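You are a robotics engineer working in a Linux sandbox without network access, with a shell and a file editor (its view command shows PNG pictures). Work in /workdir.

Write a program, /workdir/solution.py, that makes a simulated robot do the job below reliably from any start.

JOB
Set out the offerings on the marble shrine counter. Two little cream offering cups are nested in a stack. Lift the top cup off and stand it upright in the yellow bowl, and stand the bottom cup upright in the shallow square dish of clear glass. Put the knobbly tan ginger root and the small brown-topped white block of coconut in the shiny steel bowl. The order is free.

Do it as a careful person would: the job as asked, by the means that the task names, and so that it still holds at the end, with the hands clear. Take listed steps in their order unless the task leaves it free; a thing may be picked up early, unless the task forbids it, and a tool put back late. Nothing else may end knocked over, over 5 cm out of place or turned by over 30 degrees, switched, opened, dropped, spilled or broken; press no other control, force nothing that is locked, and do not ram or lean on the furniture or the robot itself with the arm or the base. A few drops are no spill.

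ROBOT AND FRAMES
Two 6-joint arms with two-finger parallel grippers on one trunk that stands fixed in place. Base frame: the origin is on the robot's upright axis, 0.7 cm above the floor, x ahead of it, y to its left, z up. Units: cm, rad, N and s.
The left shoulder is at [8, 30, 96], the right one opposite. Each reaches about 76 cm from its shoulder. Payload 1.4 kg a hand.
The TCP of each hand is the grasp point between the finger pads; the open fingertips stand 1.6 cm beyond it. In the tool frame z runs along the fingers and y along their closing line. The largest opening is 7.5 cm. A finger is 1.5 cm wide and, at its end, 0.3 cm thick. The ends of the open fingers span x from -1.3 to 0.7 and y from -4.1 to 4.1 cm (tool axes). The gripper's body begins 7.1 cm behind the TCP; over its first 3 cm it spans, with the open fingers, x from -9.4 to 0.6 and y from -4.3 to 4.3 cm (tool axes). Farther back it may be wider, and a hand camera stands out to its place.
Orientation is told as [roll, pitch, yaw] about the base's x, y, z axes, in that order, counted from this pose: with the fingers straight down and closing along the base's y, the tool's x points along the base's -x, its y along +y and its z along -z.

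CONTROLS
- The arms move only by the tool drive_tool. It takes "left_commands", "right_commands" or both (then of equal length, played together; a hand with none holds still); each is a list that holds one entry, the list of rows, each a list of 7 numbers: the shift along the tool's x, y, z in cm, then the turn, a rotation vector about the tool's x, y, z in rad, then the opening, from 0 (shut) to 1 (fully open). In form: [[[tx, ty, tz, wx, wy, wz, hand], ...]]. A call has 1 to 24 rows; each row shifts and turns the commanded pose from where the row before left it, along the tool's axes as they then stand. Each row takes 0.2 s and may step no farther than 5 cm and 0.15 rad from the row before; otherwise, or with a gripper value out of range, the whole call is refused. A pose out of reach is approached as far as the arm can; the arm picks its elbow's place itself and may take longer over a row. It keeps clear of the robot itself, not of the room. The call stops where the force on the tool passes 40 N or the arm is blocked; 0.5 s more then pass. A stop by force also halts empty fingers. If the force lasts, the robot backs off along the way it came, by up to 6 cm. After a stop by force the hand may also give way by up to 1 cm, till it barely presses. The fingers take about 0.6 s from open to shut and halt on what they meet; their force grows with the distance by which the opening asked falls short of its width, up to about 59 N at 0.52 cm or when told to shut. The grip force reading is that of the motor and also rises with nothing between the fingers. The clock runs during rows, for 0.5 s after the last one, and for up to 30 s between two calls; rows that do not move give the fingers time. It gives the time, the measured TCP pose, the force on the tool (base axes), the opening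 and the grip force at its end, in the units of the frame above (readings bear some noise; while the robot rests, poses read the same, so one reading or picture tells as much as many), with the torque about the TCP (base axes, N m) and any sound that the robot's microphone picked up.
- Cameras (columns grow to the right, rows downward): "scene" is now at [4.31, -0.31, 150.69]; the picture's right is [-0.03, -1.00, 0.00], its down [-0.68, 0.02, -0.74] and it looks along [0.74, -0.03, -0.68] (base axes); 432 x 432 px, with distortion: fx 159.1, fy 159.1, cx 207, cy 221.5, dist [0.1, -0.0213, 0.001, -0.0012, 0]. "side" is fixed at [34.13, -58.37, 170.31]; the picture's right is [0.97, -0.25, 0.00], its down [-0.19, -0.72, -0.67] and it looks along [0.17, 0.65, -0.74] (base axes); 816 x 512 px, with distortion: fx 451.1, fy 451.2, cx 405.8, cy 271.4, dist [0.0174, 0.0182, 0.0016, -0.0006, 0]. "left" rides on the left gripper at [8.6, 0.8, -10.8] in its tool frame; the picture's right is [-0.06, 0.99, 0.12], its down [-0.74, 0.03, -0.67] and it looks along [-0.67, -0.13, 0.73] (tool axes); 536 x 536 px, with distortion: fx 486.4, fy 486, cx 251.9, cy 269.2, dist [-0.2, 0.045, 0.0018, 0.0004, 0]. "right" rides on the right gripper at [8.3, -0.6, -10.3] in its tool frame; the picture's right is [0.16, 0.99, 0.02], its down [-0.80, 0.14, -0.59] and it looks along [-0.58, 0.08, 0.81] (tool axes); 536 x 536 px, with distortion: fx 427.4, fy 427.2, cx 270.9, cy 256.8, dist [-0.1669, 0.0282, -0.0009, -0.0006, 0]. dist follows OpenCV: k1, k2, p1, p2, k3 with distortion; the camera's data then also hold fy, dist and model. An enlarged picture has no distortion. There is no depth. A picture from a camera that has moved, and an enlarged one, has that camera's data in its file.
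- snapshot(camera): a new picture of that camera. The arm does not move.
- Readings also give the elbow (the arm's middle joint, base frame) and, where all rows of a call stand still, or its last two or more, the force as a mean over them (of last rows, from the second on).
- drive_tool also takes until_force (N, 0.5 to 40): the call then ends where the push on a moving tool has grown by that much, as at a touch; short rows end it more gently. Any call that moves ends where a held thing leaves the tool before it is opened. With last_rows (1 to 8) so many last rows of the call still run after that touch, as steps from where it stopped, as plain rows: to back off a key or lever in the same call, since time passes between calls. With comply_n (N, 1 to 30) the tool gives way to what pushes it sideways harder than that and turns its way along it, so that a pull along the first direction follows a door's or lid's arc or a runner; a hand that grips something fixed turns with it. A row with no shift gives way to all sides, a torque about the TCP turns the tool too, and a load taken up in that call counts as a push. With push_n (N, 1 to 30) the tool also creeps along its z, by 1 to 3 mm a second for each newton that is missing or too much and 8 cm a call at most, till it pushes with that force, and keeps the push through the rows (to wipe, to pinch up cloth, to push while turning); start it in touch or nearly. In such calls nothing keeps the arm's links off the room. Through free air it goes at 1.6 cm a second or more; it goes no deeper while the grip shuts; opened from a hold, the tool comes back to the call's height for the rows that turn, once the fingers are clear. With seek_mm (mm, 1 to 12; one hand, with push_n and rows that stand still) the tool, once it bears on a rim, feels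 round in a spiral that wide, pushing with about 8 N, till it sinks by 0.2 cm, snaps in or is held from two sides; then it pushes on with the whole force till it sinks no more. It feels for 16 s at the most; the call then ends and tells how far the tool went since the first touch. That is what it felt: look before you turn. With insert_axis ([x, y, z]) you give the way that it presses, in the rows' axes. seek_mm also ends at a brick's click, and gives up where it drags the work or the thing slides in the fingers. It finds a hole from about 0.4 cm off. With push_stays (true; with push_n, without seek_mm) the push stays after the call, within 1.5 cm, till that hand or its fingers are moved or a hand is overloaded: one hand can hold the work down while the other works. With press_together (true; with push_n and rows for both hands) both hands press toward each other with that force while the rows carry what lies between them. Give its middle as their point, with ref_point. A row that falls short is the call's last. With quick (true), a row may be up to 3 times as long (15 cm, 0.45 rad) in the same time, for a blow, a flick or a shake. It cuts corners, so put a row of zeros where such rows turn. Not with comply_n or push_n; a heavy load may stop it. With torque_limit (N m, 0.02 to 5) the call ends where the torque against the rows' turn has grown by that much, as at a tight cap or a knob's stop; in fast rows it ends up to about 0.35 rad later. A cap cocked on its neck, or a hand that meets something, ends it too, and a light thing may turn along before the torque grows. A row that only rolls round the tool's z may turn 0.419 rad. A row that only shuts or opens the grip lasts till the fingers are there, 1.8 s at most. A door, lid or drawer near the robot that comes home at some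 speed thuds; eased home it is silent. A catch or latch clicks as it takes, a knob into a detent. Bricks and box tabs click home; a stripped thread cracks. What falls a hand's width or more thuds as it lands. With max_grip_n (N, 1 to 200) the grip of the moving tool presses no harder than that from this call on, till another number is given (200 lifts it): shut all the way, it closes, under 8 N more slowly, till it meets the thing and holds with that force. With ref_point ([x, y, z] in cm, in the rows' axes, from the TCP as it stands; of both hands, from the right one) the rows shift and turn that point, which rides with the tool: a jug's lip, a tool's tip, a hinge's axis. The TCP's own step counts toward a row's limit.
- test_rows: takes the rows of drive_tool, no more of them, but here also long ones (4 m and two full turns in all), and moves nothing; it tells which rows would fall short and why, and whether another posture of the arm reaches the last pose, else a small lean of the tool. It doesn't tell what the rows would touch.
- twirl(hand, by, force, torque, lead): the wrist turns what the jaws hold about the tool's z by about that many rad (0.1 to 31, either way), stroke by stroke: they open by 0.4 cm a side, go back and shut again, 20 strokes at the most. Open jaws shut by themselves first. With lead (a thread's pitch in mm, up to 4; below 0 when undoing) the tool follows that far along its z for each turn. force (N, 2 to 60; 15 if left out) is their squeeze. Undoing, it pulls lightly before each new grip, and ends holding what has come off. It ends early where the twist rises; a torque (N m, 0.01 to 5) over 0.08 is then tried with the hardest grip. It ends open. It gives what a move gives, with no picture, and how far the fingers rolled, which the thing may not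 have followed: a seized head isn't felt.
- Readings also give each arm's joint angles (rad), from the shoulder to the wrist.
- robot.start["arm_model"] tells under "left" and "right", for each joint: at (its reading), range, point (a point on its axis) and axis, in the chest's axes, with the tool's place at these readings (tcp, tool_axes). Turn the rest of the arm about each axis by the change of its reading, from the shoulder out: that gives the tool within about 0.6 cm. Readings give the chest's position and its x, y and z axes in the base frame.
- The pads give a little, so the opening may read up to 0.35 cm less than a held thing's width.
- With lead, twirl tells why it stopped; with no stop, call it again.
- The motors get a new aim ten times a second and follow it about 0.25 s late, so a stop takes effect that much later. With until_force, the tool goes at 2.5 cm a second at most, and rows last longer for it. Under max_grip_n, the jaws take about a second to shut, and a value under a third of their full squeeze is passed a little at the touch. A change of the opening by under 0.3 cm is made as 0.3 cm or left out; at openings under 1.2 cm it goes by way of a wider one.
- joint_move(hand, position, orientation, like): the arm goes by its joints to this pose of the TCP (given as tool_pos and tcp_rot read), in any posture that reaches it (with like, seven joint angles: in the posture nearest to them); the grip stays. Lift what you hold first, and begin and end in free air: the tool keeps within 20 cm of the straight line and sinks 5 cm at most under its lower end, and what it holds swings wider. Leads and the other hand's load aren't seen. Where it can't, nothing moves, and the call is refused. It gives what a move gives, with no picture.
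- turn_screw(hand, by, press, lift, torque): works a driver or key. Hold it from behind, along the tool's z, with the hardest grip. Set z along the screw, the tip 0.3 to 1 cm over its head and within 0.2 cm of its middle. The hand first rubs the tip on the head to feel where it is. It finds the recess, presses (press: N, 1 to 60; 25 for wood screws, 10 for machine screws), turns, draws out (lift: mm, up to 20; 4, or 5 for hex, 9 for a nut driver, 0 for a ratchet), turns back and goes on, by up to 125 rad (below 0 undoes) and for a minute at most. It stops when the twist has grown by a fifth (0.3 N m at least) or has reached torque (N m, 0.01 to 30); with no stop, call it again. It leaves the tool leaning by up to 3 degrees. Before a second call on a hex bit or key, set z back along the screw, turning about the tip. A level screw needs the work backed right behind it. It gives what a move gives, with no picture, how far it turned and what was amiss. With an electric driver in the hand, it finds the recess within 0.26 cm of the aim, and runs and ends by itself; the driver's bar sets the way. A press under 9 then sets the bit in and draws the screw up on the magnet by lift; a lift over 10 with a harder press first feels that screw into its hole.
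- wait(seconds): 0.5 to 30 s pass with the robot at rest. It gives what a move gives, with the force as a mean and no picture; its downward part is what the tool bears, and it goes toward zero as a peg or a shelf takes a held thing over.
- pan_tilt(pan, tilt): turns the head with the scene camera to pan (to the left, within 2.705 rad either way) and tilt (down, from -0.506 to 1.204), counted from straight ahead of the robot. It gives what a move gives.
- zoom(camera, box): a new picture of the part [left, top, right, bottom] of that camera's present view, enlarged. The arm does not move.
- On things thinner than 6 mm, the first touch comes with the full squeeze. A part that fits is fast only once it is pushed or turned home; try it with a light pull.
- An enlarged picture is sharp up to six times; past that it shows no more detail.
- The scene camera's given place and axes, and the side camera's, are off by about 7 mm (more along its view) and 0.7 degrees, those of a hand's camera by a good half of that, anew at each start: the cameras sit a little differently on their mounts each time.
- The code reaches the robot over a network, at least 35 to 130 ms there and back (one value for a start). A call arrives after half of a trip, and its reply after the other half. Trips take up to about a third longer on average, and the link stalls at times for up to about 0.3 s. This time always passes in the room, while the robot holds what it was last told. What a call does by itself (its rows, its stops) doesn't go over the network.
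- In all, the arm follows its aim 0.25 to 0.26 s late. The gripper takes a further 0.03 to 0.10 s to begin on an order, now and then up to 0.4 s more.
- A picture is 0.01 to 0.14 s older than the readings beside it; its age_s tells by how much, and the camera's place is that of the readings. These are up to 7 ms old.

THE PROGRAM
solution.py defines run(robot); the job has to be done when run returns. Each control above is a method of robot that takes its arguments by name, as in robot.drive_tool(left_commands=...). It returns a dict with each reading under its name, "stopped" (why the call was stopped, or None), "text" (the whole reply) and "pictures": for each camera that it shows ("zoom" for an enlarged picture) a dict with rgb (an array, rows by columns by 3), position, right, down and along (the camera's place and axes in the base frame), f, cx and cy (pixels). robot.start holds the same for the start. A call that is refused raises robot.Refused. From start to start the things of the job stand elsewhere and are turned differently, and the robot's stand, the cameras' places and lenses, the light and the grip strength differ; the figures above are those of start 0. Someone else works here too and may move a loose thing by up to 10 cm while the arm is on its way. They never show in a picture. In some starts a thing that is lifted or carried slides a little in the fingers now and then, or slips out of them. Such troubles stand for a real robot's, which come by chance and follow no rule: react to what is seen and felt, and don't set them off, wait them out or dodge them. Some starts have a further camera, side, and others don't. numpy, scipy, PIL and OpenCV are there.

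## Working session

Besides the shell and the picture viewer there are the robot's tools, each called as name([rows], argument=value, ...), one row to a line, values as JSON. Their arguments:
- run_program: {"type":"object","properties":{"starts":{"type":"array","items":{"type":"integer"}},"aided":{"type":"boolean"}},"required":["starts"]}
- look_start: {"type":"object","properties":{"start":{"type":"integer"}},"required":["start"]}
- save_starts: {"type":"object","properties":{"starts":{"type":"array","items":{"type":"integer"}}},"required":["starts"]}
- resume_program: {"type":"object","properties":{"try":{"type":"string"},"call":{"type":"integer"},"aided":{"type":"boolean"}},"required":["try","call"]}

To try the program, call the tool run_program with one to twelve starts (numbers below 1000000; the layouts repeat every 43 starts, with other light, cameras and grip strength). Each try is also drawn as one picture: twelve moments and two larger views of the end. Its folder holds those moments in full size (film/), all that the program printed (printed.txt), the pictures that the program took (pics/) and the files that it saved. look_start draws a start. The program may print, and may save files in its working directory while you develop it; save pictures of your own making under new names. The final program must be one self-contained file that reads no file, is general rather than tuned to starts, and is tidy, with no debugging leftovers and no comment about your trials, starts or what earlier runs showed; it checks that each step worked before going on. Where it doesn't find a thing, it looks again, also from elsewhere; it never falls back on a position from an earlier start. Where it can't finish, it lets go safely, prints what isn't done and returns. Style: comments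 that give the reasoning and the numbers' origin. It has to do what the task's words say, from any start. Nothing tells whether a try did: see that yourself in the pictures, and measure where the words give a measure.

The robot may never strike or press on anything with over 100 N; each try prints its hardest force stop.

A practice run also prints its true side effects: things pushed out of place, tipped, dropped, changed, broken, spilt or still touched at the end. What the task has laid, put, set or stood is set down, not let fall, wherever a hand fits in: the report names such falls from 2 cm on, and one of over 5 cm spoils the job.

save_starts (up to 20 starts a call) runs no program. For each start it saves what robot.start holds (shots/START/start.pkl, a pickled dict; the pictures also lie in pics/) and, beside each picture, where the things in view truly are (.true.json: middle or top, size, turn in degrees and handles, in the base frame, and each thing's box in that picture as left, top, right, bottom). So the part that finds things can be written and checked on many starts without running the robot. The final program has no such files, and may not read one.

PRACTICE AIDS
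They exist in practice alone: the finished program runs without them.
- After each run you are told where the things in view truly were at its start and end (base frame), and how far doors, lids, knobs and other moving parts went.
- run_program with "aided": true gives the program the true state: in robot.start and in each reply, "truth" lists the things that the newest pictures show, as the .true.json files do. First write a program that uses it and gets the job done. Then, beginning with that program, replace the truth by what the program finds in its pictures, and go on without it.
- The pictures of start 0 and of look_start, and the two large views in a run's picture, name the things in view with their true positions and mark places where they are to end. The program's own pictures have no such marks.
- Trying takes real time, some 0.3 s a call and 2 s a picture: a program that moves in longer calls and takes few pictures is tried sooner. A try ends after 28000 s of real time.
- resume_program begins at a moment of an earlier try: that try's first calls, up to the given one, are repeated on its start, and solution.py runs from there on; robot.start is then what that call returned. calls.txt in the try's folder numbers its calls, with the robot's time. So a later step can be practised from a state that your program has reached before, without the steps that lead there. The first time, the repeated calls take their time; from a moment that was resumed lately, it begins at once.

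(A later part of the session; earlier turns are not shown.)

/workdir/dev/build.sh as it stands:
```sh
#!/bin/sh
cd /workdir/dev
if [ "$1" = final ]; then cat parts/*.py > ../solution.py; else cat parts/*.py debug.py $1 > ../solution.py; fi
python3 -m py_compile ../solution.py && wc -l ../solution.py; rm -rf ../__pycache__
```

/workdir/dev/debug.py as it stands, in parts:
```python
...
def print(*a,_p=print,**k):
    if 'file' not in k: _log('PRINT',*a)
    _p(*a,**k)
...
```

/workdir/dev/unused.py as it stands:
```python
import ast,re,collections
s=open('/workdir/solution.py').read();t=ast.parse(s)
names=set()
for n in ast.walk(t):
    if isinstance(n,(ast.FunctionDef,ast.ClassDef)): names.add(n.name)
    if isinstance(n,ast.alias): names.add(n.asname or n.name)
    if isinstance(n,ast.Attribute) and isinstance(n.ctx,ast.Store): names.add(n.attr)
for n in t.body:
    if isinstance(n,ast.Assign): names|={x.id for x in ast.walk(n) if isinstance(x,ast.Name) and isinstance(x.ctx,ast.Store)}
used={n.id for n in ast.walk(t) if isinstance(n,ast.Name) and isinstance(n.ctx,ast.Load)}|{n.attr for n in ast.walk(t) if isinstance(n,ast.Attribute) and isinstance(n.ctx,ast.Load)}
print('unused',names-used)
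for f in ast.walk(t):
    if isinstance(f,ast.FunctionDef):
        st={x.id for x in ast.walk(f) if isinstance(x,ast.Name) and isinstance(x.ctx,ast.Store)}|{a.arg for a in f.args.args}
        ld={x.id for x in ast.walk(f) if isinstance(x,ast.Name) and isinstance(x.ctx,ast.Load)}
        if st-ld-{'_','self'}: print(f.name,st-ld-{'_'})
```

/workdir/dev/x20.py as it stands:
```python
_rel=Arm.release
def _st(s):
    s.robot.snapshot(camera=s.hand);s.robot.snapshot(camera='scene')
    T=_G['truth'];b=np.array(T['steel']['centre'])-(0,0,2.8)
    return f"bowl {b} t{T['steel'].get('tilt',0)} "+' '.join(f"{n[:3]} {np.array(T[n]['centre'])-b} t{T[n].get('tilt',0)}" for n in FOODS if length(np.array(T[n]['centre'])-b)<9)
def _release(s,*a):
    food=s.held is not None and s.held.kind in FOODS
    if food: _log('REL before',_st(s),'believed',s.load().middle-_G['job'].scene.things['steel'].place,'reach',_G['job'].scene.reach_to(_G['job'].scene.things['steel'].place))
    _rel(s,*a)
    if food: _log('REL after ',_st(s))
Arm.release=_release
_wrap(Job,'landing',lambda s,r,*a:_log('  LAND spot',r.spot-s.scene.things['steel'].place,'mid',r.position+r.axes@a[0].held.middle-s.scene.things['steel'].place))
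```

```bash
cd /workdir/dev; cat parts/50_plan.py; sh build.sh x20.py
```

```text
# ------------------------------------------------------------------ planning

# Poses are ranked by costs, scaled so that 1 is as bad as letting a cup go 2 mm above its stand.
FLATTEST = 71 * DEGREE  # tilted farther from straight down, a hand at a low thing sees no marble
RIM_OPENING = 4.5  # round a bowl's wall: room for its curve, and for a good centimetre of error either way
Grasp = namedtuple("Grasp", "cost position axes opening width held")
Landing = namedtuple("Landing", "cost position axes fall spot above")  # above: where the load clears the rim


def grips(thing):
    """Ways to pinch a thing: (point, its height over the fingertips, closing angle or None, width, cost)."""
    if thing.kind == "stack":
        # 1.2 cm of the top cup stand out, and the fingertips must stay above the lower rim.
        return [(thing.at_height(4.8), 0.95, None, CUP_WIDTH, 0.0)]
    if thing.kind == "cup" and thing.axes[2, 2] < -0.5:  # on its head: by its waist or, in a bowl, by its foot
        return [(thing.middle, 0.7, None, 4.3, 0.0), (thing.at_height(0.5), 0.7, None, 3.4, 3.0)]
    if thing.kind == "cup" and not thing.upright:  # by foot and mouth, which serves only to move it nearer
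        return [(thing.middle + 0.5 * UP, 0.4, bearing(thing.axes[:, 2]), 3.5, 30.0)]
    if thing.kind == "cup":
        # The deeper the pinch, the farther the cup can slide in it before it is lost; so a shallow one is
        # taken only where the hand wouldn't otherwise reach, or would have to let go a centimetre higher.
        return [(thing.at_height(3.6), depth, None, CUP_WIDTH, cost)
                for depth, cost in ((2.9, 0.0), (2.3, 1.5), (1.7, 6.0), (0.85, 7.5))]
    along = bearing(thing.axes[:, int(abs(thing.axes[2, 0]) > 0.5)])  # its longest level axis
    if thing.kind == "coconut":
        return [(thing.middle, 0.45, closing, np.ptp(thing.surface @ heading(closing)), cost)
                for closing, cost in ((along + np.pi / 2, 0.0), (along, 0.2))]
    # The ginger: across its waist, or else by its ends, which leaves the fingers little room in the bowl.
    return [(thing.middle, 0.75, along + np.pi / 2, 3.0, 0.0), (thing.middle, 0.75, along, 5.9, 2.0)]


def pinches(thing, way):
    """Families of tool poses that pinch a thing: (tilts to it, positions, axes, width, opening, costs)."""
    if thing.kind == "cup" and not thing.upright and thing.axes[2, 2] > -0.5:
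        # On its side: across its rim or its waist, from any side that is free, with the pads' tips.
        tilts, sides = combinations(np.arange(-20, 131, 5) * DEGREE, np.arange(0, 360, 4) * DEGREE)
        axes = thing.axes @ orientation(sides, tilts)
        slants = slant(axes[..., 2])
        costs = np.where(slants < FLATTEST, 3 * (slants - 30 * DEGREE) ** 2, np.inf)
        for height, width, play, cost in ((3.6, CUP_WIDTH, 1.8, 0), (3.6, CUP_WIDTH, 1.0, 2), (1.4, 4.0, 1.4, 3)):
            yield tilts, thing.at_height(height) - axes @ (-0.25, 0, 0.9), axes, width, width + play, cost + costs
    for point, depth, closing, width, cost in grips(thing):
        tilts, yaws = combinations(np.arange(14 * DEGREE, FLATTEST, 2 * DEGREE), way + np.arange(-80, 81, 4) * DEGREE)
        # How far the pads have to turn the thing's ends as they shut, cm.
        askew = 0 * yaws if closing is None else np.abs((yaws - closing) % np.pi - np.pi / 2) * width
        axes = orientation(yaws, tilts)
        # The point goes in the middle of the stretch that the pads have at its height.
        ahead = np.clip(depth / np.tan(2 * tilts), -0.4, 0.6)
        positions = point - depth * UP - ahead[:, None] * heading(yaws) - axes @ CORNER
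        costs = np.where(askew < 1.6, cost + (askew / 0.7) ** 2 + (tilts - 40 * DEGREE) ** 2, np.inf)
        yield tilts, positions, axes, width, min(width + (1.8 if closing is None else 2.8), FULL_OPENING), costs


def rim_pinches(bowl, way, lean):
    """Tool poses that pinch a bowl's rim at either side, with the pads leaning out by `lean` more than its wall."""
    (lower_radius, lower), (radius, height) = bowl.shape.wall[-2:]
    sides, tilts = np.radians(combinations(np.r_[-96:-39:8, 40:97:8], np.r_[40:60:5, 60:73:3]))
    outward = way + np.pi + sides
    flare = np.arctan2(radius - lower_radius, height - lower)
    along_rim = orientation(outward + np.sign(sides) * np.pi / 2, tilts)
    axes = turn((flare + lean) * heading(outward + np.pi / 2)) @ along_rim
    points = bowl.at_height(height) + bowl.scale * (radius + bowl.shape.top[-2, 0]) / 2 * heading(outward)
    return points + 0.9 * axes[..., 0], axes  # the fingertips are then 2 cm below the rim


def attitudes(held, way, in_vessel):
    """Tool axes in which an arm that points this way may let go of a load, and what each costs."""
    if held.kind in FOODS:
        yaws, tilts = combinations(np.radians(np.arange(-45, 46, 15)), np.radians(np.r_[18:48:6, 48:79:3]))
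        return orientation(way + yaws, tilts), (tilts - 45 * DEGREE) ** 2
    upright = np.arctan2(-held.axes[0, 2], -held.axes[2, 2])  # the hand's tilt at which the cup is upright
    leans = np.arange(-9, 10, 3) if in_vessel else np.arange(-27, 28, 9)
    yaws, tilts = combinations(np.radians(np.arange(-45, 46, 15)), upright + np.radians(leans))
    axes = orientation(way + yaws, tilts)
    if not in_vessel:
        yaws, tilts, rolls = np.radians(combinations((-30, 0, 30), range(20, 61, 10), range(-100, 101, 20)))
        axes = np.vstack([axes, orientation(way + yaws, tilts) @ turn(rolls[:, None] * UP)])
    # By its shape, a cup rocks back onto its foot from up to 39 degrees, and falls onto its side from up
    # to 128. A fallen cup that can't be stood up at one go is laid down crosswise to the arm, for from
    # there a quarter roll of the wrist does it.
    mouths = axes @ held.axes[:, 2]
    leans, asides = slant(-mouths) / DEGREE, np.abs(bearing(mouths @ turn(way * UP))) / DEGREE
    costs = np.where(leans < 39, (leans / 7) ** 2, 25 + ((leans - 75) / 15) ** 2 + ((asides - 80) / 20) ** 2)
    costs += (np.maximum(slant(axes[..., 2]) - FLATTEST, 0) / 0.15) ** 2
    foot_free = abs(held.axes[1, 2]) < 0.5
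    steady = foot_free & (leans < 28) | (leans > 65) & (leans < 120)
    return axes[steady], costs[steady]


def lifted(thing):
    """What comes along when this thing is pinched and lifted."""
    return Thing("cup", thing.at_height(1.2), thing.axes, thing.scale) if thing.kind == "stack" else thing


class Planner:
    """Chooses poses and ways for one arm among the things that it must not touch."""

    def __init__(self, arm, counter, obstacles):
        self.arm, self.counter, self.obstacles = arm, counter, obstacles

    def clearance(self, joints, width, load=None):
        """Least gap to the surroundings: of the fingers (with their load), and of the rest."""
        centres, radii = self.arm.balls(joints, width)
        if load:
            positions, axes = self.arm.pose_at(joints)
            centres = np.concatenate([centres, positions[:, None] + load.surface @ axes.transpose(0, 2, 1)], 1)
            radii = np.r_[radii, np.zeros(len(load.surface))]
        gaps = self.counter.distance(centres)
        for thing in self.obstacles:
            near = ((centres[..., :2] - thing.place[:2]) ** 2).sum(-1) < (thing.shape.radius + 8) ** 2
            gaps[near] = np.minimum(gaps[near], thing.distance(centres[near]))
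        gaps -= radii
        return gaps[:, radii == 0].min(1), gaps[:, radii > 0].min(1)

    def strain(self, positions, axes, *widths):
        """A cost for these poses at these openings: infinite out of reach or in touch, small where at ease.

        At ease, gaps are some three times the doubt of a place, the wrist is straight and the elbow bent.
        """
        cost = np.where(self.arm.reaches(positions, axes), 0.0, np.inf)
        for width in widths:
            if (able := np.isfinite(cost)).any():
                joints = self.arm.joints(positions[able], axes[able])
                fingers, rest = self.clearance(joints, width)
                ease = (np.maximum(1.2 - rest, 0) ** 2 + 3 * np.maximum(0.8 - fingers, 0) ** 2
                        + 0.4 * joints[:, 4] ** 2 + 8 * np.maximum(LOWEST[2] + 0.4 - joints[:, 2], 0) ** 2)
                cost[able] = np.where(np.minimum(fingers, rest) > 0.17, np.maximum(cost[able], ease), np.inf)
        return cost

    def grasps(self, thing):
        """The best grasp for each way of pinching and each tilt, cheapest first."""
        found = []
        for tilts, positions, axes, width, opening, costs in pinches(thing, bearing(thing.place - self.arm.base)):
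            sight_lines = np.linspace(positions + axes @ self.arm.lens, thing.middle, 9)[:-2]
            sight_gaps = np.min([other.distance(sight_lines) for other in self.obstacles], (0, 1))
            costs = costs + self.strain(positions, axes, opening) + (1.5 - sight_gaps).clip(0, 1.5)
            for tilt in np.unique(tilts[np.isfinite(costs)]):
                i = np.argmin(np.where(tilts == tilt, costs, np.inf))
                held = lifted(thing).seen_from(positions[i], axes[i])
                found.append(Grasp(costs[i], positions[i], axes[i], opening, width, held))
        return sorted(found, key=lambda grasp: grasp.cost)

    def landing(self, held, width, spots, spot_costs):
        """The best pose to let go of a load over one of these spots; its cost is infinite if there is none."""
        axes, costs = attitudes(held, bearing(spots.mean(0) - self.arm.base), spots[0, 2] > self.counter.z + 0.1)
        how, which = combinations(np.arange(len(axes)), np.arange(len(spots)))
        axes = axes[how]
        positions = spots[which] - axes @ held.middle
        points = positions[:, None] + held.surface @ axes.transpose(0, 2, 1)
        floor, rim = np.full(points.shape[:2], self.counter.z), self.counter.z + 1
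        for thing in self.obstacles:
            if length(spots - thing.place).min() < 8:
                floor, rim = np.maximum(floor, thing.top_under(points)), max(rim, thing.surface[:, 2].max())
        aboves = positions + (rim + 1.5 - points[..., 2].min(1))[:, None] * UP
        positions[:, 2] += (floor - points[..., 2]).max(1)
        slides = (positions + axes @ held.middle - spots[which])[:, 2] - held.shape.height / 2
        # A food that is laid on a bowl's slope only slides down it, which is gentler than a free fall.
        per_slide, per_fall = (5.0, 5.0) if held.kind == "cup" else (2.4, 3.2)
        costs = costs[how] + spot_costs[which] + per_slide * slides
        best = Landing(np.inf, None, None, None, None, None)
        for fall in np.arange(0, 4.5, 0.2):  # where the hand doesn't fit in it stops short, by under 5 cm
            # The last two of those 5 cm are kept for errors of sight and reach, if that can be done.
            dropped = costs + per_fall * fall + 4 * np.maximum(slides + fall - 3.0, 0) ** 2
            worth = np.flatnonzero((dropped < best.cost) & (slides + fall < 5.0))
            totals = dropped[worth] + self.strain(positions[worth] + fall * UP, axes[worth],
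                                                  opening_to_release(held, width), width)
            if len(worth) and totals.min() < best.cost:
                i = worth[np.argmin(totals)]
                best = Landing(totals.min(), positions[i] + fall * UP, axes[i], fall, spots[which[i]], aboves[i])
        return best

    def transfer(self, thing, spots, spot_costs):
        """The grasp that goes best with a landing on one of these spots: (cost, grasp)."""
        best = np.inf, None
        for grasp in self.grasps(thing):
            if grasp.cost + 0.3 > best[0]:  # no later one can be notably better
                break
            landing = self.landing(grasp.held, grasp.width, spots, spot_costs)
            if grasp.cost + landing.cost < best[0]:
                best = grasp.cost + landing.cost, grasp
        return best

    def rim_holds(self, bowl, way):
        """Costs, positions and axes of the pinches of a bowl's rim, each with the least lean that serves.

        Leaning pads tip the bowl up by as much, but swing the camera off the counter, so the arm stretches farther.
        """
        leans = np.radians(np.arange(0, 37, 6))
        positions, axes = map(np.array, zip(*(rim_pinches(bowl, way, lean) for lean in leans)))
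        costs = np.array([self.strain(*poses, RIM_OPENING) for poses in zip(positions, axes)])
        costs += (leans[:, None] / (20 * DEGREE)) ** 2
        best = costs.argmin(0), np.arange(costs.shape[1])
        return costs[best], positions[best], axes[best]

    def haul(self, bowl, spots, spot_costs):
        """The best way to move a bowl to one of these spots: (cost, tool poses every 2 cm or less)."""
        way, best = bearing(bowl.place - self.arm.base), (np.inf, None)
        start = self.rim_holds(bowl, way)
        for spot, spot_cost in zip(spots, spot_costs):
            steps = np.linspace(0, spot - bowl.place, 2 + int(length(spot - bowl.place) / 2))[1:]
            holds = [start] + [self.rim_holds(bowl.moved(step), way) for step in steps]
            totals = spot_cost + 3 * np.mean([costs for costs, _, _ in holds], 0)
            i = np.argmin(totals)
            if totals[i] < best[0]:
                best = totals[i], [(positions[i], axes[i]) for _, positions, axes in holds]
        return best

    def go_to_see(self, position, axes, back):
        """Go for a look at `position` from about `back` cm before it, steeply enough to see much marble."""
        yaw, width = bearing(axes[:, 1]) - np.pi / 2, max(self.arm.opening, self.arm.width())
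        tilt = np.clip(np.arctan2(axes[:, 2] @ heading(yaw), -axes[2, 2]), 14 * DEGREE, 42 * DEGREE)
        backs, rises = combinations(np.linspace(back, 0, 5), np.arange(0, 10.0, 1.5))
        positions = position - backs[:, None] * heading(yaw) + rises[:, None] * UP
        joints = np.array([self.arm.nearest(p, orientation(yaw, tilt)) for p in positions])
        gaps = np.minimum(*self.clearance(joints, width, self.arm.held))
        costs = rises - backs + 20 * np.maximum((1.5 if self.arm.located else 3.0) - gaps, 0)
        if self.arm.held:  # if it slips, it is to land on the counter
            costs += 20 * np.maximum(self.counter.front + 6 - positions @ self.counter.inward, 0)
        self.go(joints[np.argmin(costs)])

    def route(self, goal, width):
        """Joint waypoints to the goal: the shortest way, up and back as need be, that keeps clear."""
        arm, ends = self.arm, np.array([self.arm.aim, goal])
        end_places, end_axes = arm.pose_at(ends)
        end_gaps = np.minimum(*self.clearance(ends, width, arm.held))
        margin = 1.8 if arm.located else 3.0  # for sag and cut corners, and at first for the readings' error

        def leg_cost(start, end):
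            joints = np.linspace(start, end, 2 + int(np.abs(end - start).max() / 0.04))
            places = arm.pose_at(joints)[0]
            # Near its ends, a way need be no clearer than they are.
            wanted = np.minimum(margin, (end_gaps + 0.2 * length(places[:, None] - end_places)).min(1) - 0.1)
            lack = np.maximum(wanted - np.minimum(*self.clearance(joints, width, arm.held)), 0).max()
            if arm.held:
                lack += 0.1 * np.maximum(self.counter.front + 4 - places @ self.counter.inward, 0).mean()
            return length(np.diff(places, axis=0)).sum() + 40 * lack

        offsets = list(itertools.product((0, 3, 6, 10, 15), (0, 6, 13, 22)))
        firsts, lasts = ([arm.nearest(place + rise * UP - back * heading(end[0]), axes) for rise, back in offsets
                          if length((place - arm.base) * LEVEL) - back > 20 or not back]
                         for end, place, axes in zip(ends, end_places, end_axes))
        firsts = [(leg_cost(ends[0], joints), arm.pose_at(joints)[0], joints) for joints in firsts]
        lasts = [(leg_cost(joints, ends[1]), arm.pose_at(joints)[0], joints) for joints in lasts]
        pairs = [(a[0] + b[0], length(a[1] - b[1]), a[2], b[2]) for a in firsts for b in lasts]
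        best, way = np.inf, None
        for cost, span, first, last in sorted(pairs, key=lambda pair: pair[0] + pair[1]):
            if cost + span < best - 0.5:
                cost += leg_cost(first, last)
                if cost < best:
                    best, way = cost, [first, last, goal]
        return way

    def go(self, goal):
        self.arm.follow(self.route(goal, max(self.arm.opening, self.arm.width())))


2064 ../solution.py
```

run_program(starts=[322,331,308,329], aided=true)

```text
start 322: the program ran to its end; ended at 309 s after 234 calls; force stops 0; side effects: none; picture: runs/104_start322/film.png
truly, at the start (base frame, cm): offering cup middle [59.6, -9.5, 98.4], turned 179.0 degrees; yellow dish middle [60.2, -22.4, 98.4], turned -143.0 degrees; offering cup middle [59.6, -9.5, 97.2], turned 179.0 degrees; glass ashtray middle [58.5, -39.3, 96.7], turned 167.0 degrees; fresh ginger root middle [68.8, 19.1, 96.5], turned 86.0 degrees; weighing bowl middle [68.2, 5.1, 98.2], turned -60.0 degrees; dried coconut piece middle [62.5, 28.1, 96.2], turned 49.0 degrees; incense bowl middle [64.2, 46.5, 99.9], turned 161.0 degrees; pagoda ornament middle [73.3, -29.7, 111.4], turned 146.0 degrees; pagoda ornament middle [75.9, 28.9, 107.5], turned 149.0 degrees
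truly, at the end (base frame, cm): offering cup middle [60.4, -22.4, 97.6], turned 166.0 degrees; yellow dish middle [60.2, -22.4, 98.4], turned -143.0 degrees; offering cup middle [58.7, -39.5, 98.1], turned 152.0 degrees; glass ashtray middle [58.5, -39.3, 96.7], turned 167.0 degrees; fresh ginger root middle [65.5, 6.5, 96.9], turned 57.0 degrees; weighing bowl middle [64.9, 6.0, 98.2], turned -55.0 degrees; dried coconut piece middle [65.4, 7.4, 98.8], turned -17.0 degrees

start 331: the program ran to its end; ended at 326 s after 214 calls; force stops 0; side effects: none; picture: runs/104_start331/film.png
truly, at the start (base frame, cm): offering cup middle [56.6, -9.3, 97.2], turned 175.0 degrees; yellow dish middle [54.1, -28.7, 97.2], turned -20.0 degrees; offering cup middle [56.6, -9.3, 96.0], turned 175.0 degrees; glass ashtray middle [54.0, -42.9, 95.4], turned 84.0 degrees; fresh ginger root middle [53.7, 20.0, 95.3], turned -174.0 degrees; weighing bowl middle [71.2, 5.0, 97.0], turned -85.0 degrees; dried coconut piece middle [63.5, 25.0, 95.0], turned 2.0 degrees; incense bowl middle [65.5, 47.9, 98.7], turned 146.0 degrees; pagoda ornament middle [77.2, 30.4, 105.7], turned -178.0 degrees; pagoda ornament middle [68.2, -32.4, 108.4], turned -155.0 degrees
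truly, at the end (base frame, cm): offering cup middle [54.2, -28.7, 96.4], turned 154.0 degrees; yellow dish middle [54.1, -28.7, 97.2], turned -20.0 degrees; offering cup middle [54.4, -43.2, 96.8], turned 138.0 degrees; glass ashtray middle [54.0, -42.9, 95.4], turned 84.0 degrees; fresh ginger root middle [67.7, 6.1, 95.7], turned 163.0 degrees; weighing bowl middle [67.2, 6.7, 97.0], turned -99.0 degrees; dried coconut piece middle [67.4, 8.5, 96.0], turned -9.0 degrees

start 308: the program ran to its end; ended at 276 s after 180 calls; force stops 0; side effects: none; picture: runs/104_start308/film.png
truly, at the start (base frame, cm): offering cup middle [54.8, 6.5, 98.7], turned 179.0 degrees; yellow dish middle [65.8, 0.2, 98.7], turned -178.0 degrees; offering cup middle [54.8, 6.5, 97.5], turned 179.0 degrees; glass ashtray middle [50.6, -27.8, 97.0], turned 16.0 degrees; fresh ginger root middle [61.9, 39.0, 96.8], turned 108.0 degrees; weighing bowl middle [64.7, 21.9, 98.5], turned -145.0 degrees; dried coconut piece middle [55.0, 47.5, 96.5], turned 76.0 degrees; pagoda ornament middle [72.1, -19.5, 110.4], turned 171.0 degrees
truly, at the end (base frame, cm): offering cup middle [65.1, 0.6, 97.9], turned 161.0 degrees; yellow dish middle [65.8, 0.2, 98.7], turned -178.0 degrees; offering cup middle [51.0, -27.7, 98.4], turned 146.0 degrees; glass ashtray middle [50.6, -27.8, 97.0], turned 16.0 degrees; fresh ginger root middle [66.5, 22.0, 97.2], turned 77.0 degrees; weighing bowl middle [64.6, 21.9, 98.5], turned -145.0 degrees; dried coconut piece middle [63.0, 22.0, 97.4], turned -5.0 degrees

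start 329: the program ran to its end; ended at 338 s after 224 calls; force stops 0; side effects: none; picture: runs/104_start329/film.png
truly, at the start (base frame, cm): offering cup middle [57.8, 1.3, 97.2], turned -179.0 degrees; yellow dish middle [63.0, -18.5, 97.3], turned -89.0 degrees; offering cup middle [57.8, 1.3, 96.0], turned -179.0 degrees; glass ashtray middle [55.4, -33.4, 95.5], turned 65.0 degrees; fresh ginger root middle [54.5, 23.3, 95.3], turned 98.0 degrees; weighing bowl middle [74.2, 17.0, 97.0], turned 26.0 degrees; dried coconut piece middle [53.1, 34.4, 95.0], turned -53.0 degrees; incense bowl middle [61.3, 58.6, 98.7], turned 156.0 degrees
truly, at the end (base frame, cm): offering cup middle [63.1, -18.5, 96.4], turned 161.0 degrees; yellow dish middle [63.0, -18.5, 97.3], turned -89.0 degrees; offering cup middle [55.3, -33.6, 96.9], turned 145.0 degrees; glass ashtray middle [55.4, -33.4, 95.5], turned 65.0 degrees; fresh ginger root middle [72.2, 17.9, 95.7], turned 145.0 degrees; weighing bowl middle [71.2, 17.4, 97.0], turned 23.0 degrees; dried coconut piece middle [70.6, 15.3, 95.9], turned -16.0 degrees
```

```bash
cd /workdir/dev; sed -n 195,305p parts/60_job.py
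```

```text
        reach = self.reach_to(self.things[name].place)
        return reach > FAR.get(name, np.inf) and any(
            self.reach_to(spot) < reach - 1.5 for spot in self.spots_for_bowl(name, DRAW)[0][:1])

    def free_spots(self, arms, near):
        """Bare places on the counter, in the head's view, that these arms reach well, and what each costs."""
        counter, obstacles = self.counter, self.known() + self.ornaments
        # They stay about the things of the job, for a white ornament farther off may have gone unnoticed.
        ends = [thing.place @ counter.leftward for thing in self.things.values()]
        along, depth = combinations(np.arange(min(ends) - 15, max(ends) + 15, 2.5),
                                    np.arange(counter.front + 6, counter.back - 6, 2.5))
        spots = along[:, None] * counter.leftward + depth[:, None] * counter.inward + counter.z * UP
        sight_lines = spots + np.linspace(0, 10, 4)[:, None, None] * unit(self.wide.position - spots)
        gaps = np.min([thing.distance(sight_lines) for thing in obstacles], (0, 1))
        costs = 0.01 * length(spots - near) + np.maximum(5.5 - gaps, 0) ** 2
        for name in self.origins.keys() & BOWLS:  # one that someone has moved may have to come back
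            costs += np.maximum(SHAPES[name].radius + 4 - length(spots - self.origins[name]), 0) ** 2
        for arm in arms:
            axes = orientation(bearing(spots - arm.base), 42 * DEGREE)
            costs += Planner(arm, counter, obstacles).strain(spots + 2.2 * UP, axes, FULL_OPENING).clip(0, 30)
            costs += (np.maximum(length(spots - arm.base) - 50, 0) / 6) ** 2
        best = np.argsort(costs)[:4]
        return spots[best], costs[best]


class Job:
    """The steps of the work. One arm moves at a time, while the other is folded."""

    def __init__(self, robot):
        self.arms = [Arm(robot, hand) for hand in SIDES]
        self.troubles = Setback, robot.Refused
        for arm in self.arms:
            # The hands start below the top and near its edge: they come straight up, then fold.
            position, axes = arm.pose()
            raised = np.array([min(position[0], 37.5), position[1], max(position[2], 100.5)])
            arm.follow([arm.joints(raised, axes), arm.folded()])
        self.scene = Scene(robot, self.arms)
        self.drawn = set()  # bowls that a hand has moved, and so has to leave by their origins
        self.taken = set()  # things that were taken up and not yet set down, even if they fell into their vessel

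    def planner(self, arm, *but):
        return Planner(arm, self.scene.counter, self.scene.known(*but) + self.scene.ornaments)

    def confirm(self, arm, name, doubt=0.35):
        """Look from the hand: is the thing within about `doubt` cm of its place? If so, that is refined.

        Gives None where the counter's edge or another thing hides it, so that the hand can't tell.
        """
        edges, thing = arm.look(self.scene.chart), self.scene.things[name]
        eye = edges.picture.position
        if eye[2] < self.scene.counter.z:
            return None
        nearer = [other for other in self.scene.known(name, "glass")
                  if length(other.middle - eye) - other.shape.radius < length(thing.middle - eye)]
        yaw = 0.08 if thing.kind in FOODS or not thing.upright else 0.02 * thing.shape.square
        seen = Edges(edges.picture, edges.hidden | covered(edges.picture, nearer)).fit(
            thing, shift=(doubt, doubt, 0.1), twist=(0, 0, yaw), soft=6)
        # Veins alone match under a third of an outline; of a part of one, they may match half.
        if not Edges(edges.picture, ~edges.picture.valid).shows(thing, nearer) and seen.score < 0.55:
            return None
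        if seen.score < 0.33:
            return False
        too_high = (seen.place - thing.place) * UP  # it stands on the counter, so this is the hand's error
        arm.shift = arm.shift - too_high
        self.scene.things[name] = seen.moved(-too_high)
        return True

    def sight(self, arm, name, doubt):
        """A thing's place as the hand's camera refines it; the step ends if the thing has gone."""
        if self.confirm(arm, name, doubt) is False:
            raise Setback(f"the {VESSELS.get(name, name)} is no longer where it was")
        return self.scene.things[name]

    def pick(self, arm, name, grasp, spots):
        """Take a thing up, with a grasp that suits the spots where it is to go."""
        scene = self.scene
        arm.opening = FULL_OPENING
        self.planner(arm).go_to_see(grasp.position + 7 * UP, grasp.axes, 7)
        offset = grasp.position - scene.things[name].place
        thing = self.sight(arm, name, 0.35)
        scene.glance(grasp.position, but=name)
        grasp = self.planner(arm, name).transfer(thing, *spots)[1] or grasp._replace(position=thing.place + offset)
        arm.opening = grasp.opening
        self.planner(arm).go(arm.nearest(grasp.position + 3.2 * up_the_pads(grasp.axes), grasp.axes))
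        thing = self.pinch(arm, name, grasp, grasp.position - thing.place)
        position, axes = arm.pose()
        scene.things[name] = lifted(thing)
        scene.missing.add(name)
        self.taken.add(name)
        if thing.kind == "stack":
            scene.things["bottom cup"] = Thing("cup", thing.place, thing.axes, thing.scale)
            self.part_cups(arm)
        arm.follow([arm.nearest(position + rise * UP, axes) for rise in (2, 4.2)], pace=1.0)  # over a cup's rim
        arm.look(scene.chart)

    def pinch(self, arm, name, grasp, offset):
        """Come down to `offset` from the thing's place, by sight, and shut the fingers. Gives the thing."""
        thing = self.sight(arm, name, 0.25)
        for _ in range(5):
            if arm.held:
                arm.release()
            for _ in range(4):
                arm.settle(arm.nearest(thing.place + offset, grasp.axes))
                # From down here the camera sees the flat foods edge-on, which tells little but their height.
                thing = self.sight(arm, name, 0.05 if name in FOODS else 0.15)
                if length(thing.place + offset - arm.pose()[0]) < (0.25 if thing.kind == "stack" else 0.35):
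                    break
            if not arm.take(lifted(thing), grasp.width):
                raise Setback(f"the fingers missed the {name}")
            if thing.kind != "stack" or self.holds_top_cup(arm, thing):
                break
```

```bash
cd /workdir/dev; sh build.sh final; awk 'length>120' ../solution.py; python3 unused.py; cp ../solution.py old/solution_105.py; grep -n -i -E "truth|debug|open\(|start [0-9]|trial|earlier run" ../solution.py
```

```text
1937 ../solution.py
unused {'run'}
```

run_program(starts=[332,333,334,335,336,337,338,339])

```text
start 332: the program ran to its end; ended at 241 s after 155 calls; force stops 0; side effects: none; picture: runs/105_start332/film.png
truly, at the start (base frame, cm): offering cup middle [52.7, 31.8, 97.5], turned -140.0 degrees; yellow dish middle [62.9, 23.4, 97.6], turned 62.0 degrees; offering cup middle [52.7, 31.8, 96.3], turned -140.0 degrees; glass ashtray middle [74.4, 9.1, 95.7], turned 152.0 degrees; fresh ginger root middle [42.6, 59.4, 95.6], turned 144.0 degrees; weighing bowl middle [48.4, 46.8, 97.3], turned 29.0 degrees; dried coconut piece middle [32.1, 71.2, 95.3], turned 64.0 degrees; incense bowl middle [21.2, 79.0, 99.1], turned -133.0 degrees; pagoda ornament middle [43.6, 75.4, 105.8], turned -133.0 degrees
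truly, at the end (base frame, cm): offering cup middle [63.5, 23.2, 96.7], turned -150.0 degrees; yellow dish middle [62.9, 23.4, 97.6], turned 62.0 degrees; offering cup middle [71.9, 9.9, 97.2], turned -165.0 degrees; glass ashtray middle [74.4, 9.1, 95.7], turned 152.0 degrees; fresh ginger root middle [49.2, 45.9, 96.0], turned 140.0 degrees; weighing bowl middle [48.8, 46.6, 97.3], turned 30.0 degrees; dried coconut piece middle [49.4, 48.3, 96.9], turned 67.0 degrees

start 333: the program ran to its end; ended at 316 s after 201 calls; force stops 0; side effects: none; picture: runs/105_start333/film.png
truly, at the start (base frame, cm): offering cup middle [54.3, -6.7, 98.3], turned -178.0 degrees; yellow dish middle [57.7, -20.0, 98.4], turned 170.0 degrees; offering cup middle [54.3, -6.7, 97.2], turned -178.0 degrees; glass ashtray middle [60.8, -43.6, 96.8], turned -86.0 degrees; fresh ginger root middle [60.6, 31.2, 96.5], turned -144.0 degrees; weighing bowl middle [67.9, 6.7, 98.2], turned 27.0 degrees; dried coconut piece middle [59.9, 24.6, 96.2], turned 151.0 degrees; incense bowl middle [57.4, 49.9, 99.9], turned -158.0 degrees; pagoda ornament middle [70.4, 27.1, 107.6], turned -162.0 degrees
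truly, at the end (base frame, cm): offering cup middle [57.6, -20.0, 97.6], turned 168.0 degrees; yellow dish middle [57.7, -20.0, 98.4], turned 170.0 degrees; offering cup middle [60.6, -43.5, 98.1], turned 166.0 degrees; glass ashtray middle [60.8, -43.6, 96.8], turned -86.0 degrees; fresh ginger root middle [64.8, 7.5, 96.9], turned 139.0 degrees; weighing bowl middle [64.5, 7.4, 98.2], turned 25.0 degrees; dried coconut piece middle [66.1, 9.0, 97.7], turned 147.0 degrees
Moving the bottom cup: the bottom cup is no longer where it was.

start 334: the program ran to its end; ended at 239 s after 169 calls; force stops 0; side effects: none; picture: runs/105_start334/film.png
truly, at the start (base frame, cm): offering cup middle [53.9, -6.2, 98.9], turned 177.0 degrees; yellow dish middle [50.7, -21.4, 99.0], turned 0.0 degrees; offering cup middle [53.9, -6.2, 97.7], turned 177.0 degrees; glass ashtray middle [52.5, -39.0, 97.3], turned -175.0 degrees; fresh ginger root middle [50.4, 27.5, 97.0], turned 109.0 degrees; weighing bowl middle [59.5, 7.2, 98.7], turned 12.0 degrees; dried coconut piece middle [62.4, 37.9, 96.7], turned -170.0 degrees; pagoda ornament middle [67.5, -26.9, 110.0], turned 173.0 degrees; incense bowl middle [62.5, 50.6, 100.4], turned -155.0 degrees; pagoda ornament middle [71.6, 32.4, 108.4], turned -143.0 degrees
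truly, at the end (base frame, cm): offering cup middle [51.1, -21.5, 98.1], turned 154.0 degrees; yellow dish middle [50.7, -21.4, 99.0], turned 0.0 degrees; offering cup middle [53.0, -39.2, 98.7], turned 132.0 degrees; glass ashtray middle [52.5, -39.0, 97.3], turned -175.0 degrees; fresh ginger root middle [59.6, 5.5, 97.4], turned 120.0 degrees; weighing bowl middle [59.4, 6.7, 98.7], turned 13.0 degrees; dried coconut piece middle [57.8, 7.7, 98.3], turned 149.0 degrees

start 335: the program ran to its end; ended at 280 s after 171 calls; force stops 0; side effects: none; picture: runs/105_start335/film.png
truly, at the start (base frame, cm): offering cup middle [55.5, -2.5, 98.6], turned 178.0 degrees; yellow dish middle [66.1, -7.4, 98.6], turned -130.0 degrees; offering cup middle [55.5, -2.5, 97.4], turned 178.0 degrees; glass ashtray middle [57.5, -25.2, 96.8], turned -108.0 degrees; fresh ginger root middle [51.7, 13.1, 96.7], turned -93.0 degrees; weighing bowl middle [69.0, 18.1, 98.4], turned -109.0 degrees; dried coconut piece middle [51.1, 23.0, 96.4], turned 38.0 degrees; incense bowl middle [63.5, 54.2, 100.1], turned 133.0 degrees; pagoda ornament middle [71.6, -29.2, 109.9], turned 162.0 degrees; pagoda ornament middle [72.3, 36.7, 108.3], turned 167.0 degrees
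truly, at the end (base frame, cm): offering cup middle [66.9, -7.3, 97.8], turned 152.0 degrees; yellow dish middle [66.0, -7.4, 98.6], turned -130.0 degrees; offering cup middle [58.5, -25.2, 98.2], turned 153.0 degrees; glass ashtray middle [57.5, -25.2, 96.8], turned -108.0 degrees; fresh ginger root middle [69.9, 17.6, 97.1], turned -33.0 degrees; weighing bowl middle [68.9, 18.0, 98.4], turned -111.0 degrees; dried coconut piece middle [67.0, 18.8, 98.0], turned -17.0 degrees

start 336: the program ran to its end; ended at 237 s after 164 calls; force stops 0; side effects: none; picture: runs/105_start336/film.png
truly, at the start (base frame, cm): offering cup middle [54.2, -2.1, 98.3], turned -177.0 degrees; yellow dish middle [57.0, -12.8, 98.3], turned 82.0 degrees; offering cup middle [54.2, -2.1, 97.1], turned -177.0 degrees; glass ashtray middle [54.7, -35.6, 96.6], turned -160.0 degrees; fresh ginger root middle [52.7, 17.8, 96.4], turned 173.0 degrees; weighing bowl middle [66.6, 21.6, 98.1], turned 9.0 degrees; dried coconut piece middle [50.8, 32.7, 96.1], turned 18.0 degrees; incense bowl middle [55.2, 54.7, 99.8], turned -127.0 degrees; pagoda ornament middle [70.8, -19.4, 110.2], turned -162.0 degrees; pagoda ornament middle [72.0, 41.9, 106.8], turned 180.0 degrees
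truly, at the end (base frame, cm): offering cup middle [57.3, -12.8, 97.5], turned -176.0 degrees; yellow dish middle [57.0, -12.8, 98.3], turned 82.0 degrees; offering cup middle [55.2, -35.7, 98.0], turned 168.0 degrees; glass ashtray middle [54.7, -35.6, 96.6], turned -160.0 degrees; fresh ginger root middle [67.0, 21.5, 96.8], turned -175.0 degrees; weighing bowl middle [66.7, 21.6, 98.1], turned 9.0 degrees; dried coconut piece middle [66.3, 23.6, 97.4], turned 15.0 degrees

start 337: the program ran to its end; ended at 249 s after 156 calls; force stops 0; side effects: none; picture: runs/105_start337/film.png
truly, at the start (base frame, cm): offering cup middle [52.5, -13.2, 97.4], turned 175.0 degrees; yellow dish middle [50.6, -25.9, 97.5], turned 155.0 degrees; offering cup middle [52.5, -13.2, 96.2], turned 175.0 degrees; glass ashtray middle [52.1, -51.1, 95.8], turned 148.0 degrees; fresh ginger root middle [55.4, 21.7, 95.5], turned -81.0 degrees; weighing bowl middle [59.2, -1.1, 97.2], turned -134.0 degrees; dried coconut piece middle [50.2, 23.5, 95.2], turned -99.0 degrees; incense bowl middle [62.7, 44.2, 99.0], turned -161.0 degrees; pagoda ornament middle [66.6, -42.1, 108.4], turned -127.0 degrees
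truly, at the end (base frame, cm): offering cup middle [51.1, -25.9, 96.6], turned 160.0 degrees; yellow dish middle [50.6, -25.9, 97.5], turned 155.0 degrees; offering cup middle [52.6, -51.4, 97.2], turned 142.0 degrees; glass ashtray middle [52.1, -51.1, 95.8], turned 148.0 degrees; fresh ginger root middle [60.3, -1.5, 95.9], turned -44.0 degrees; weighing bowl middle [59.2, -1.1, 97.2], turned -134.0 degrees; dried coconut piece middle [56.9, 0.0, 97.0], turned -110.0 degrees

start 338: the program ran to its end; ended at 330 s after 199 calls; force stops 0; side effects: fresh ginger root was let fall 2 cm into its place; picture: runs/105_start338/film.png
truly, at the start (base frame, cm): offering cup middle [55.1, -18.2, 97.9], turned -177.0 degrees; yellow dish middle [59.5, -29.2, 98.0], turned 82.0 degrees; offering cup middle [55.1, -18.2, 96.7], turned -177.0 degrees; glass ashtray middle [59.5, -48.6, 96.2], turned -29.0 degrees; fresh ginger root middle [49.9, 13.1, 96.0], turned -15.0 degrees; weighing bowl middle [69.3, 2.4, 97.7], turned 67.0 degrees; dried coconut piece middle [47.3, 21.8, 95.7], turned -109.0 degrees; incense bowl middle [56.8, 38.3, 99.4], turned 138.0 degrees; pagoda ornament middle [71.7, -40.1, 110.7], turned -157.0 degrees; pagoda ornament middle [73.1, 24.3, 107.7], turned -171.0 degrees; pagoda ornament middle [70.6, 47.2, 103.9], turned -138.0 degrees
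truly, at the end (base frame, cm): offering cup middle [59.5, -29.1, 97.1], turned 159.0 degrees; yellow dish middle [59.5, -29.2, 98.0], turned 82.0 degrees; offering cup middle [60.0, -48.6, 97.6], turned 151.0 degrees; glass ashtray middle [59.5, -48.6, 96.2], turned -29.0 degrees; fresh ginger root middle [65.6, 3.4, 96.4], turned -44.0 degrees; weighing bowl middle [66.0, 4.0, 97.7], turned 69.0 degrees; dried coconut piece middle [66.5, 5.3, 96.7], turned 156.0 degrees

start 339: the program ran to its end; ended at 308 s after 189 calls; force stops 0; side effects: fresh ginger root was let fall 3 cm into its place; picture: runs/105_start339/film.png
truly, at the start (base frame, cm): offering cup middle [55.9, -12.1, 97.3], turned 177.0 degrees; yellow dish middle [54.5, -28.4, 97.3], turned 63.0 degrees; offering cup middle [55.9, -12.1, 96.1], turned 177.0 degrees; glass ashtray middle [54.0, -45.7, 95.7], turned -76.0 degrees; fresh ginger root middle [62.4, 12.8, 95.4], turned 36.0 degrees; weighing bowl middle [69.8, -5.1, 97.1], turned 146.0 degrees; dried coconut piece middle [56.9, 25.9, 95.1], turned -49.0 degrees; incense bowl middle [63.4, 44.9, 98.8], turned 144.0 degrees; pagoda ornament middle [70.7, 22.8, 105.7], turned -175.0 degrees; pagoda ornament middle [71.3, -33.1, 110.4], turned 125.0 degrees
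truly, at the end (base frame, cm): offering cup middle [54.9, -28.4, 96.5], turned 159.0 degrees; yellow dish middle [54.5, -28.4, 97.3], turned 63.0 degrees; offering cup middle [54.4, -45.8, 97.0], turned 130.0 degrees; glass ashtray middle [54.0, -45.7, 95.7], turned -76.0 degrees; fresh ginger root middle [67.6, -5.1, 95.9], turned -34.0 degrees; weighing bowl middle [66.3, -5.8, 97.1], turned 142.0 degrees; dried coconut piece middle [67.0, -4.4, 97.9], turned -31.0 degrees
```

View /workdir/runs/105_start332/film.png

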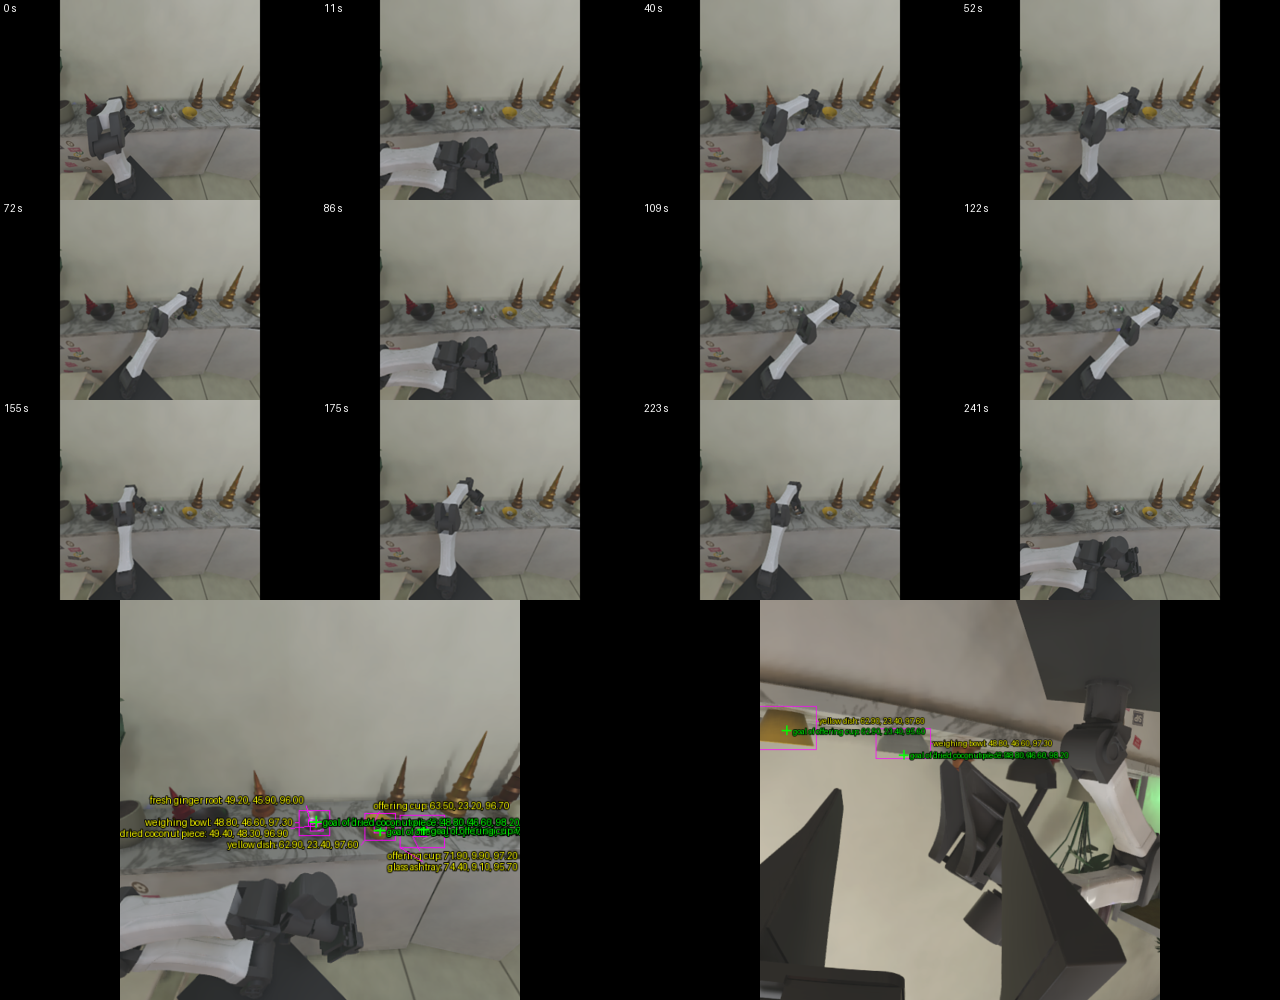

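```bash
cd /workdir/runs/105_start332; ls; ls pics | tail -16; ls film; cat printed.txt; sed -n 1,120p ../../dev/parts/20_shapes.py | grep -n -i -E "glass|cup|yellow|steel"
```

```text
calls.txt
film
film.png
pics
printed.txt
solution.py
159_left.json
159_left.png
161_left.json
161_left.png
175_zoom.json
175_zoom.png
176_zoom.json
176_zoom.png
177_zoom.json
177_zoom.png
178_zoom.json
178_zoom.png
179_zoom.json
179_zoom.png
180_zoom.json
180_zoom.png
00_0s.png
01_11s.png
02_40s.png
03_52s.png
04_72s.png
05_86s.png
06_109s.png
07_122s.png
08_155s.png
09_175s.png
10_223s.png
11_241s.png
102:    "cup": Shape([(1.41, 0), (2.4, 3.62)], rings=[(2.28, 3.6)], arcs=[(1.41, 0)]),
105:    "yellow": Shape([(3.42, 0), (5.98, 6.15)], hollow=[(0, 0.7), (2.8, 0.7), (5.3, 6.15)],
107:    "steel": Shape([(3.4, 0), (4.65, 1.5), (6.1, 3.35), (6.45, 5.6)],
109:    "glass": Shape([(6.0, 0), (6.0, 2.7)], hollow=[(0, 1.2), (4.6, 1.2), (4.7, 2.7)],
120:# A cup lies on its cone's side; the ginger can stand on edge, propped on a knob.
```

```bash
cd /workdir/runs/105_start332/pics; python3 -c "
from PIL import Image
ims=[Image.open(f'{n}_zoom.png') for n in (176,177,178,179)]
print([i.size for i in ims])
h=420
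ims=[i.resize((int(i.width*h/i.height),h)) for i in ims]
W=max(ims[0].width+ims[1].width,ims[2].width+ims[3].width)
m=Image.new('RGB',(W,2*h))
m.paste(ims[0],(0,0));m.paste(ims[1],(ims[0].width,0));m.paste(ims[2],(0,h));m.paste(ims[3],(ims[2].width,h))
m.save('/tmp/m.png')"
```

```text
[(432, 432), (432, 432), (432, 432), (432, 432)]
```

View /tmp/m.png

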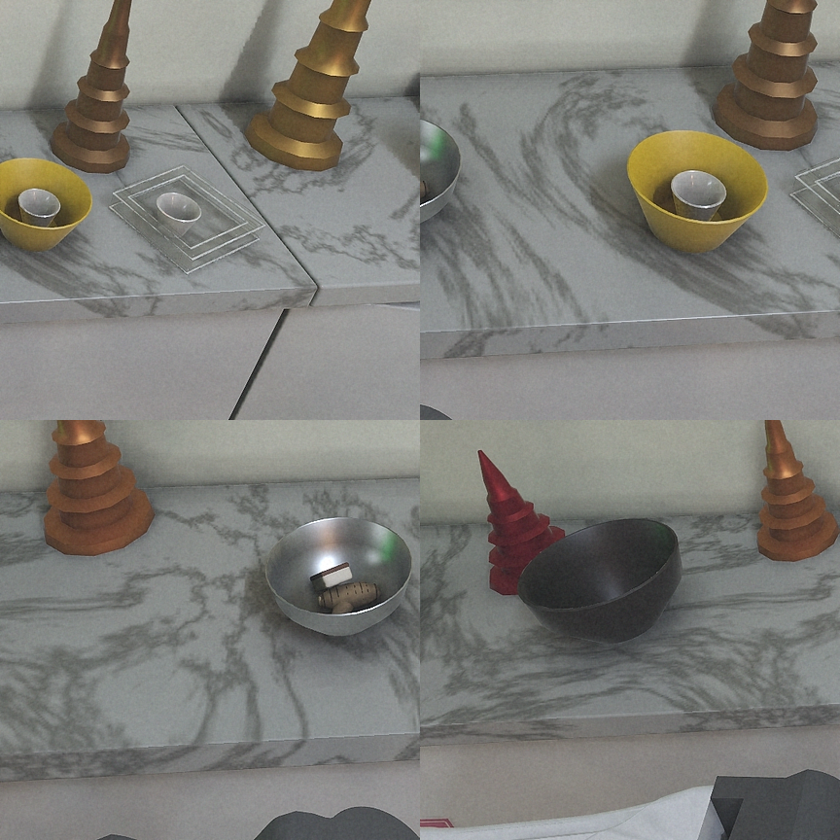

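```bash
cd /workdir; cmp solution.py dev/old/solution_105.py && echo same; ls runs | tail -9
```

```text
same
104_start331
105_start332
105_start333
105_start334
105_start335
105_start336
105_start337
105_start338
105_start339
```

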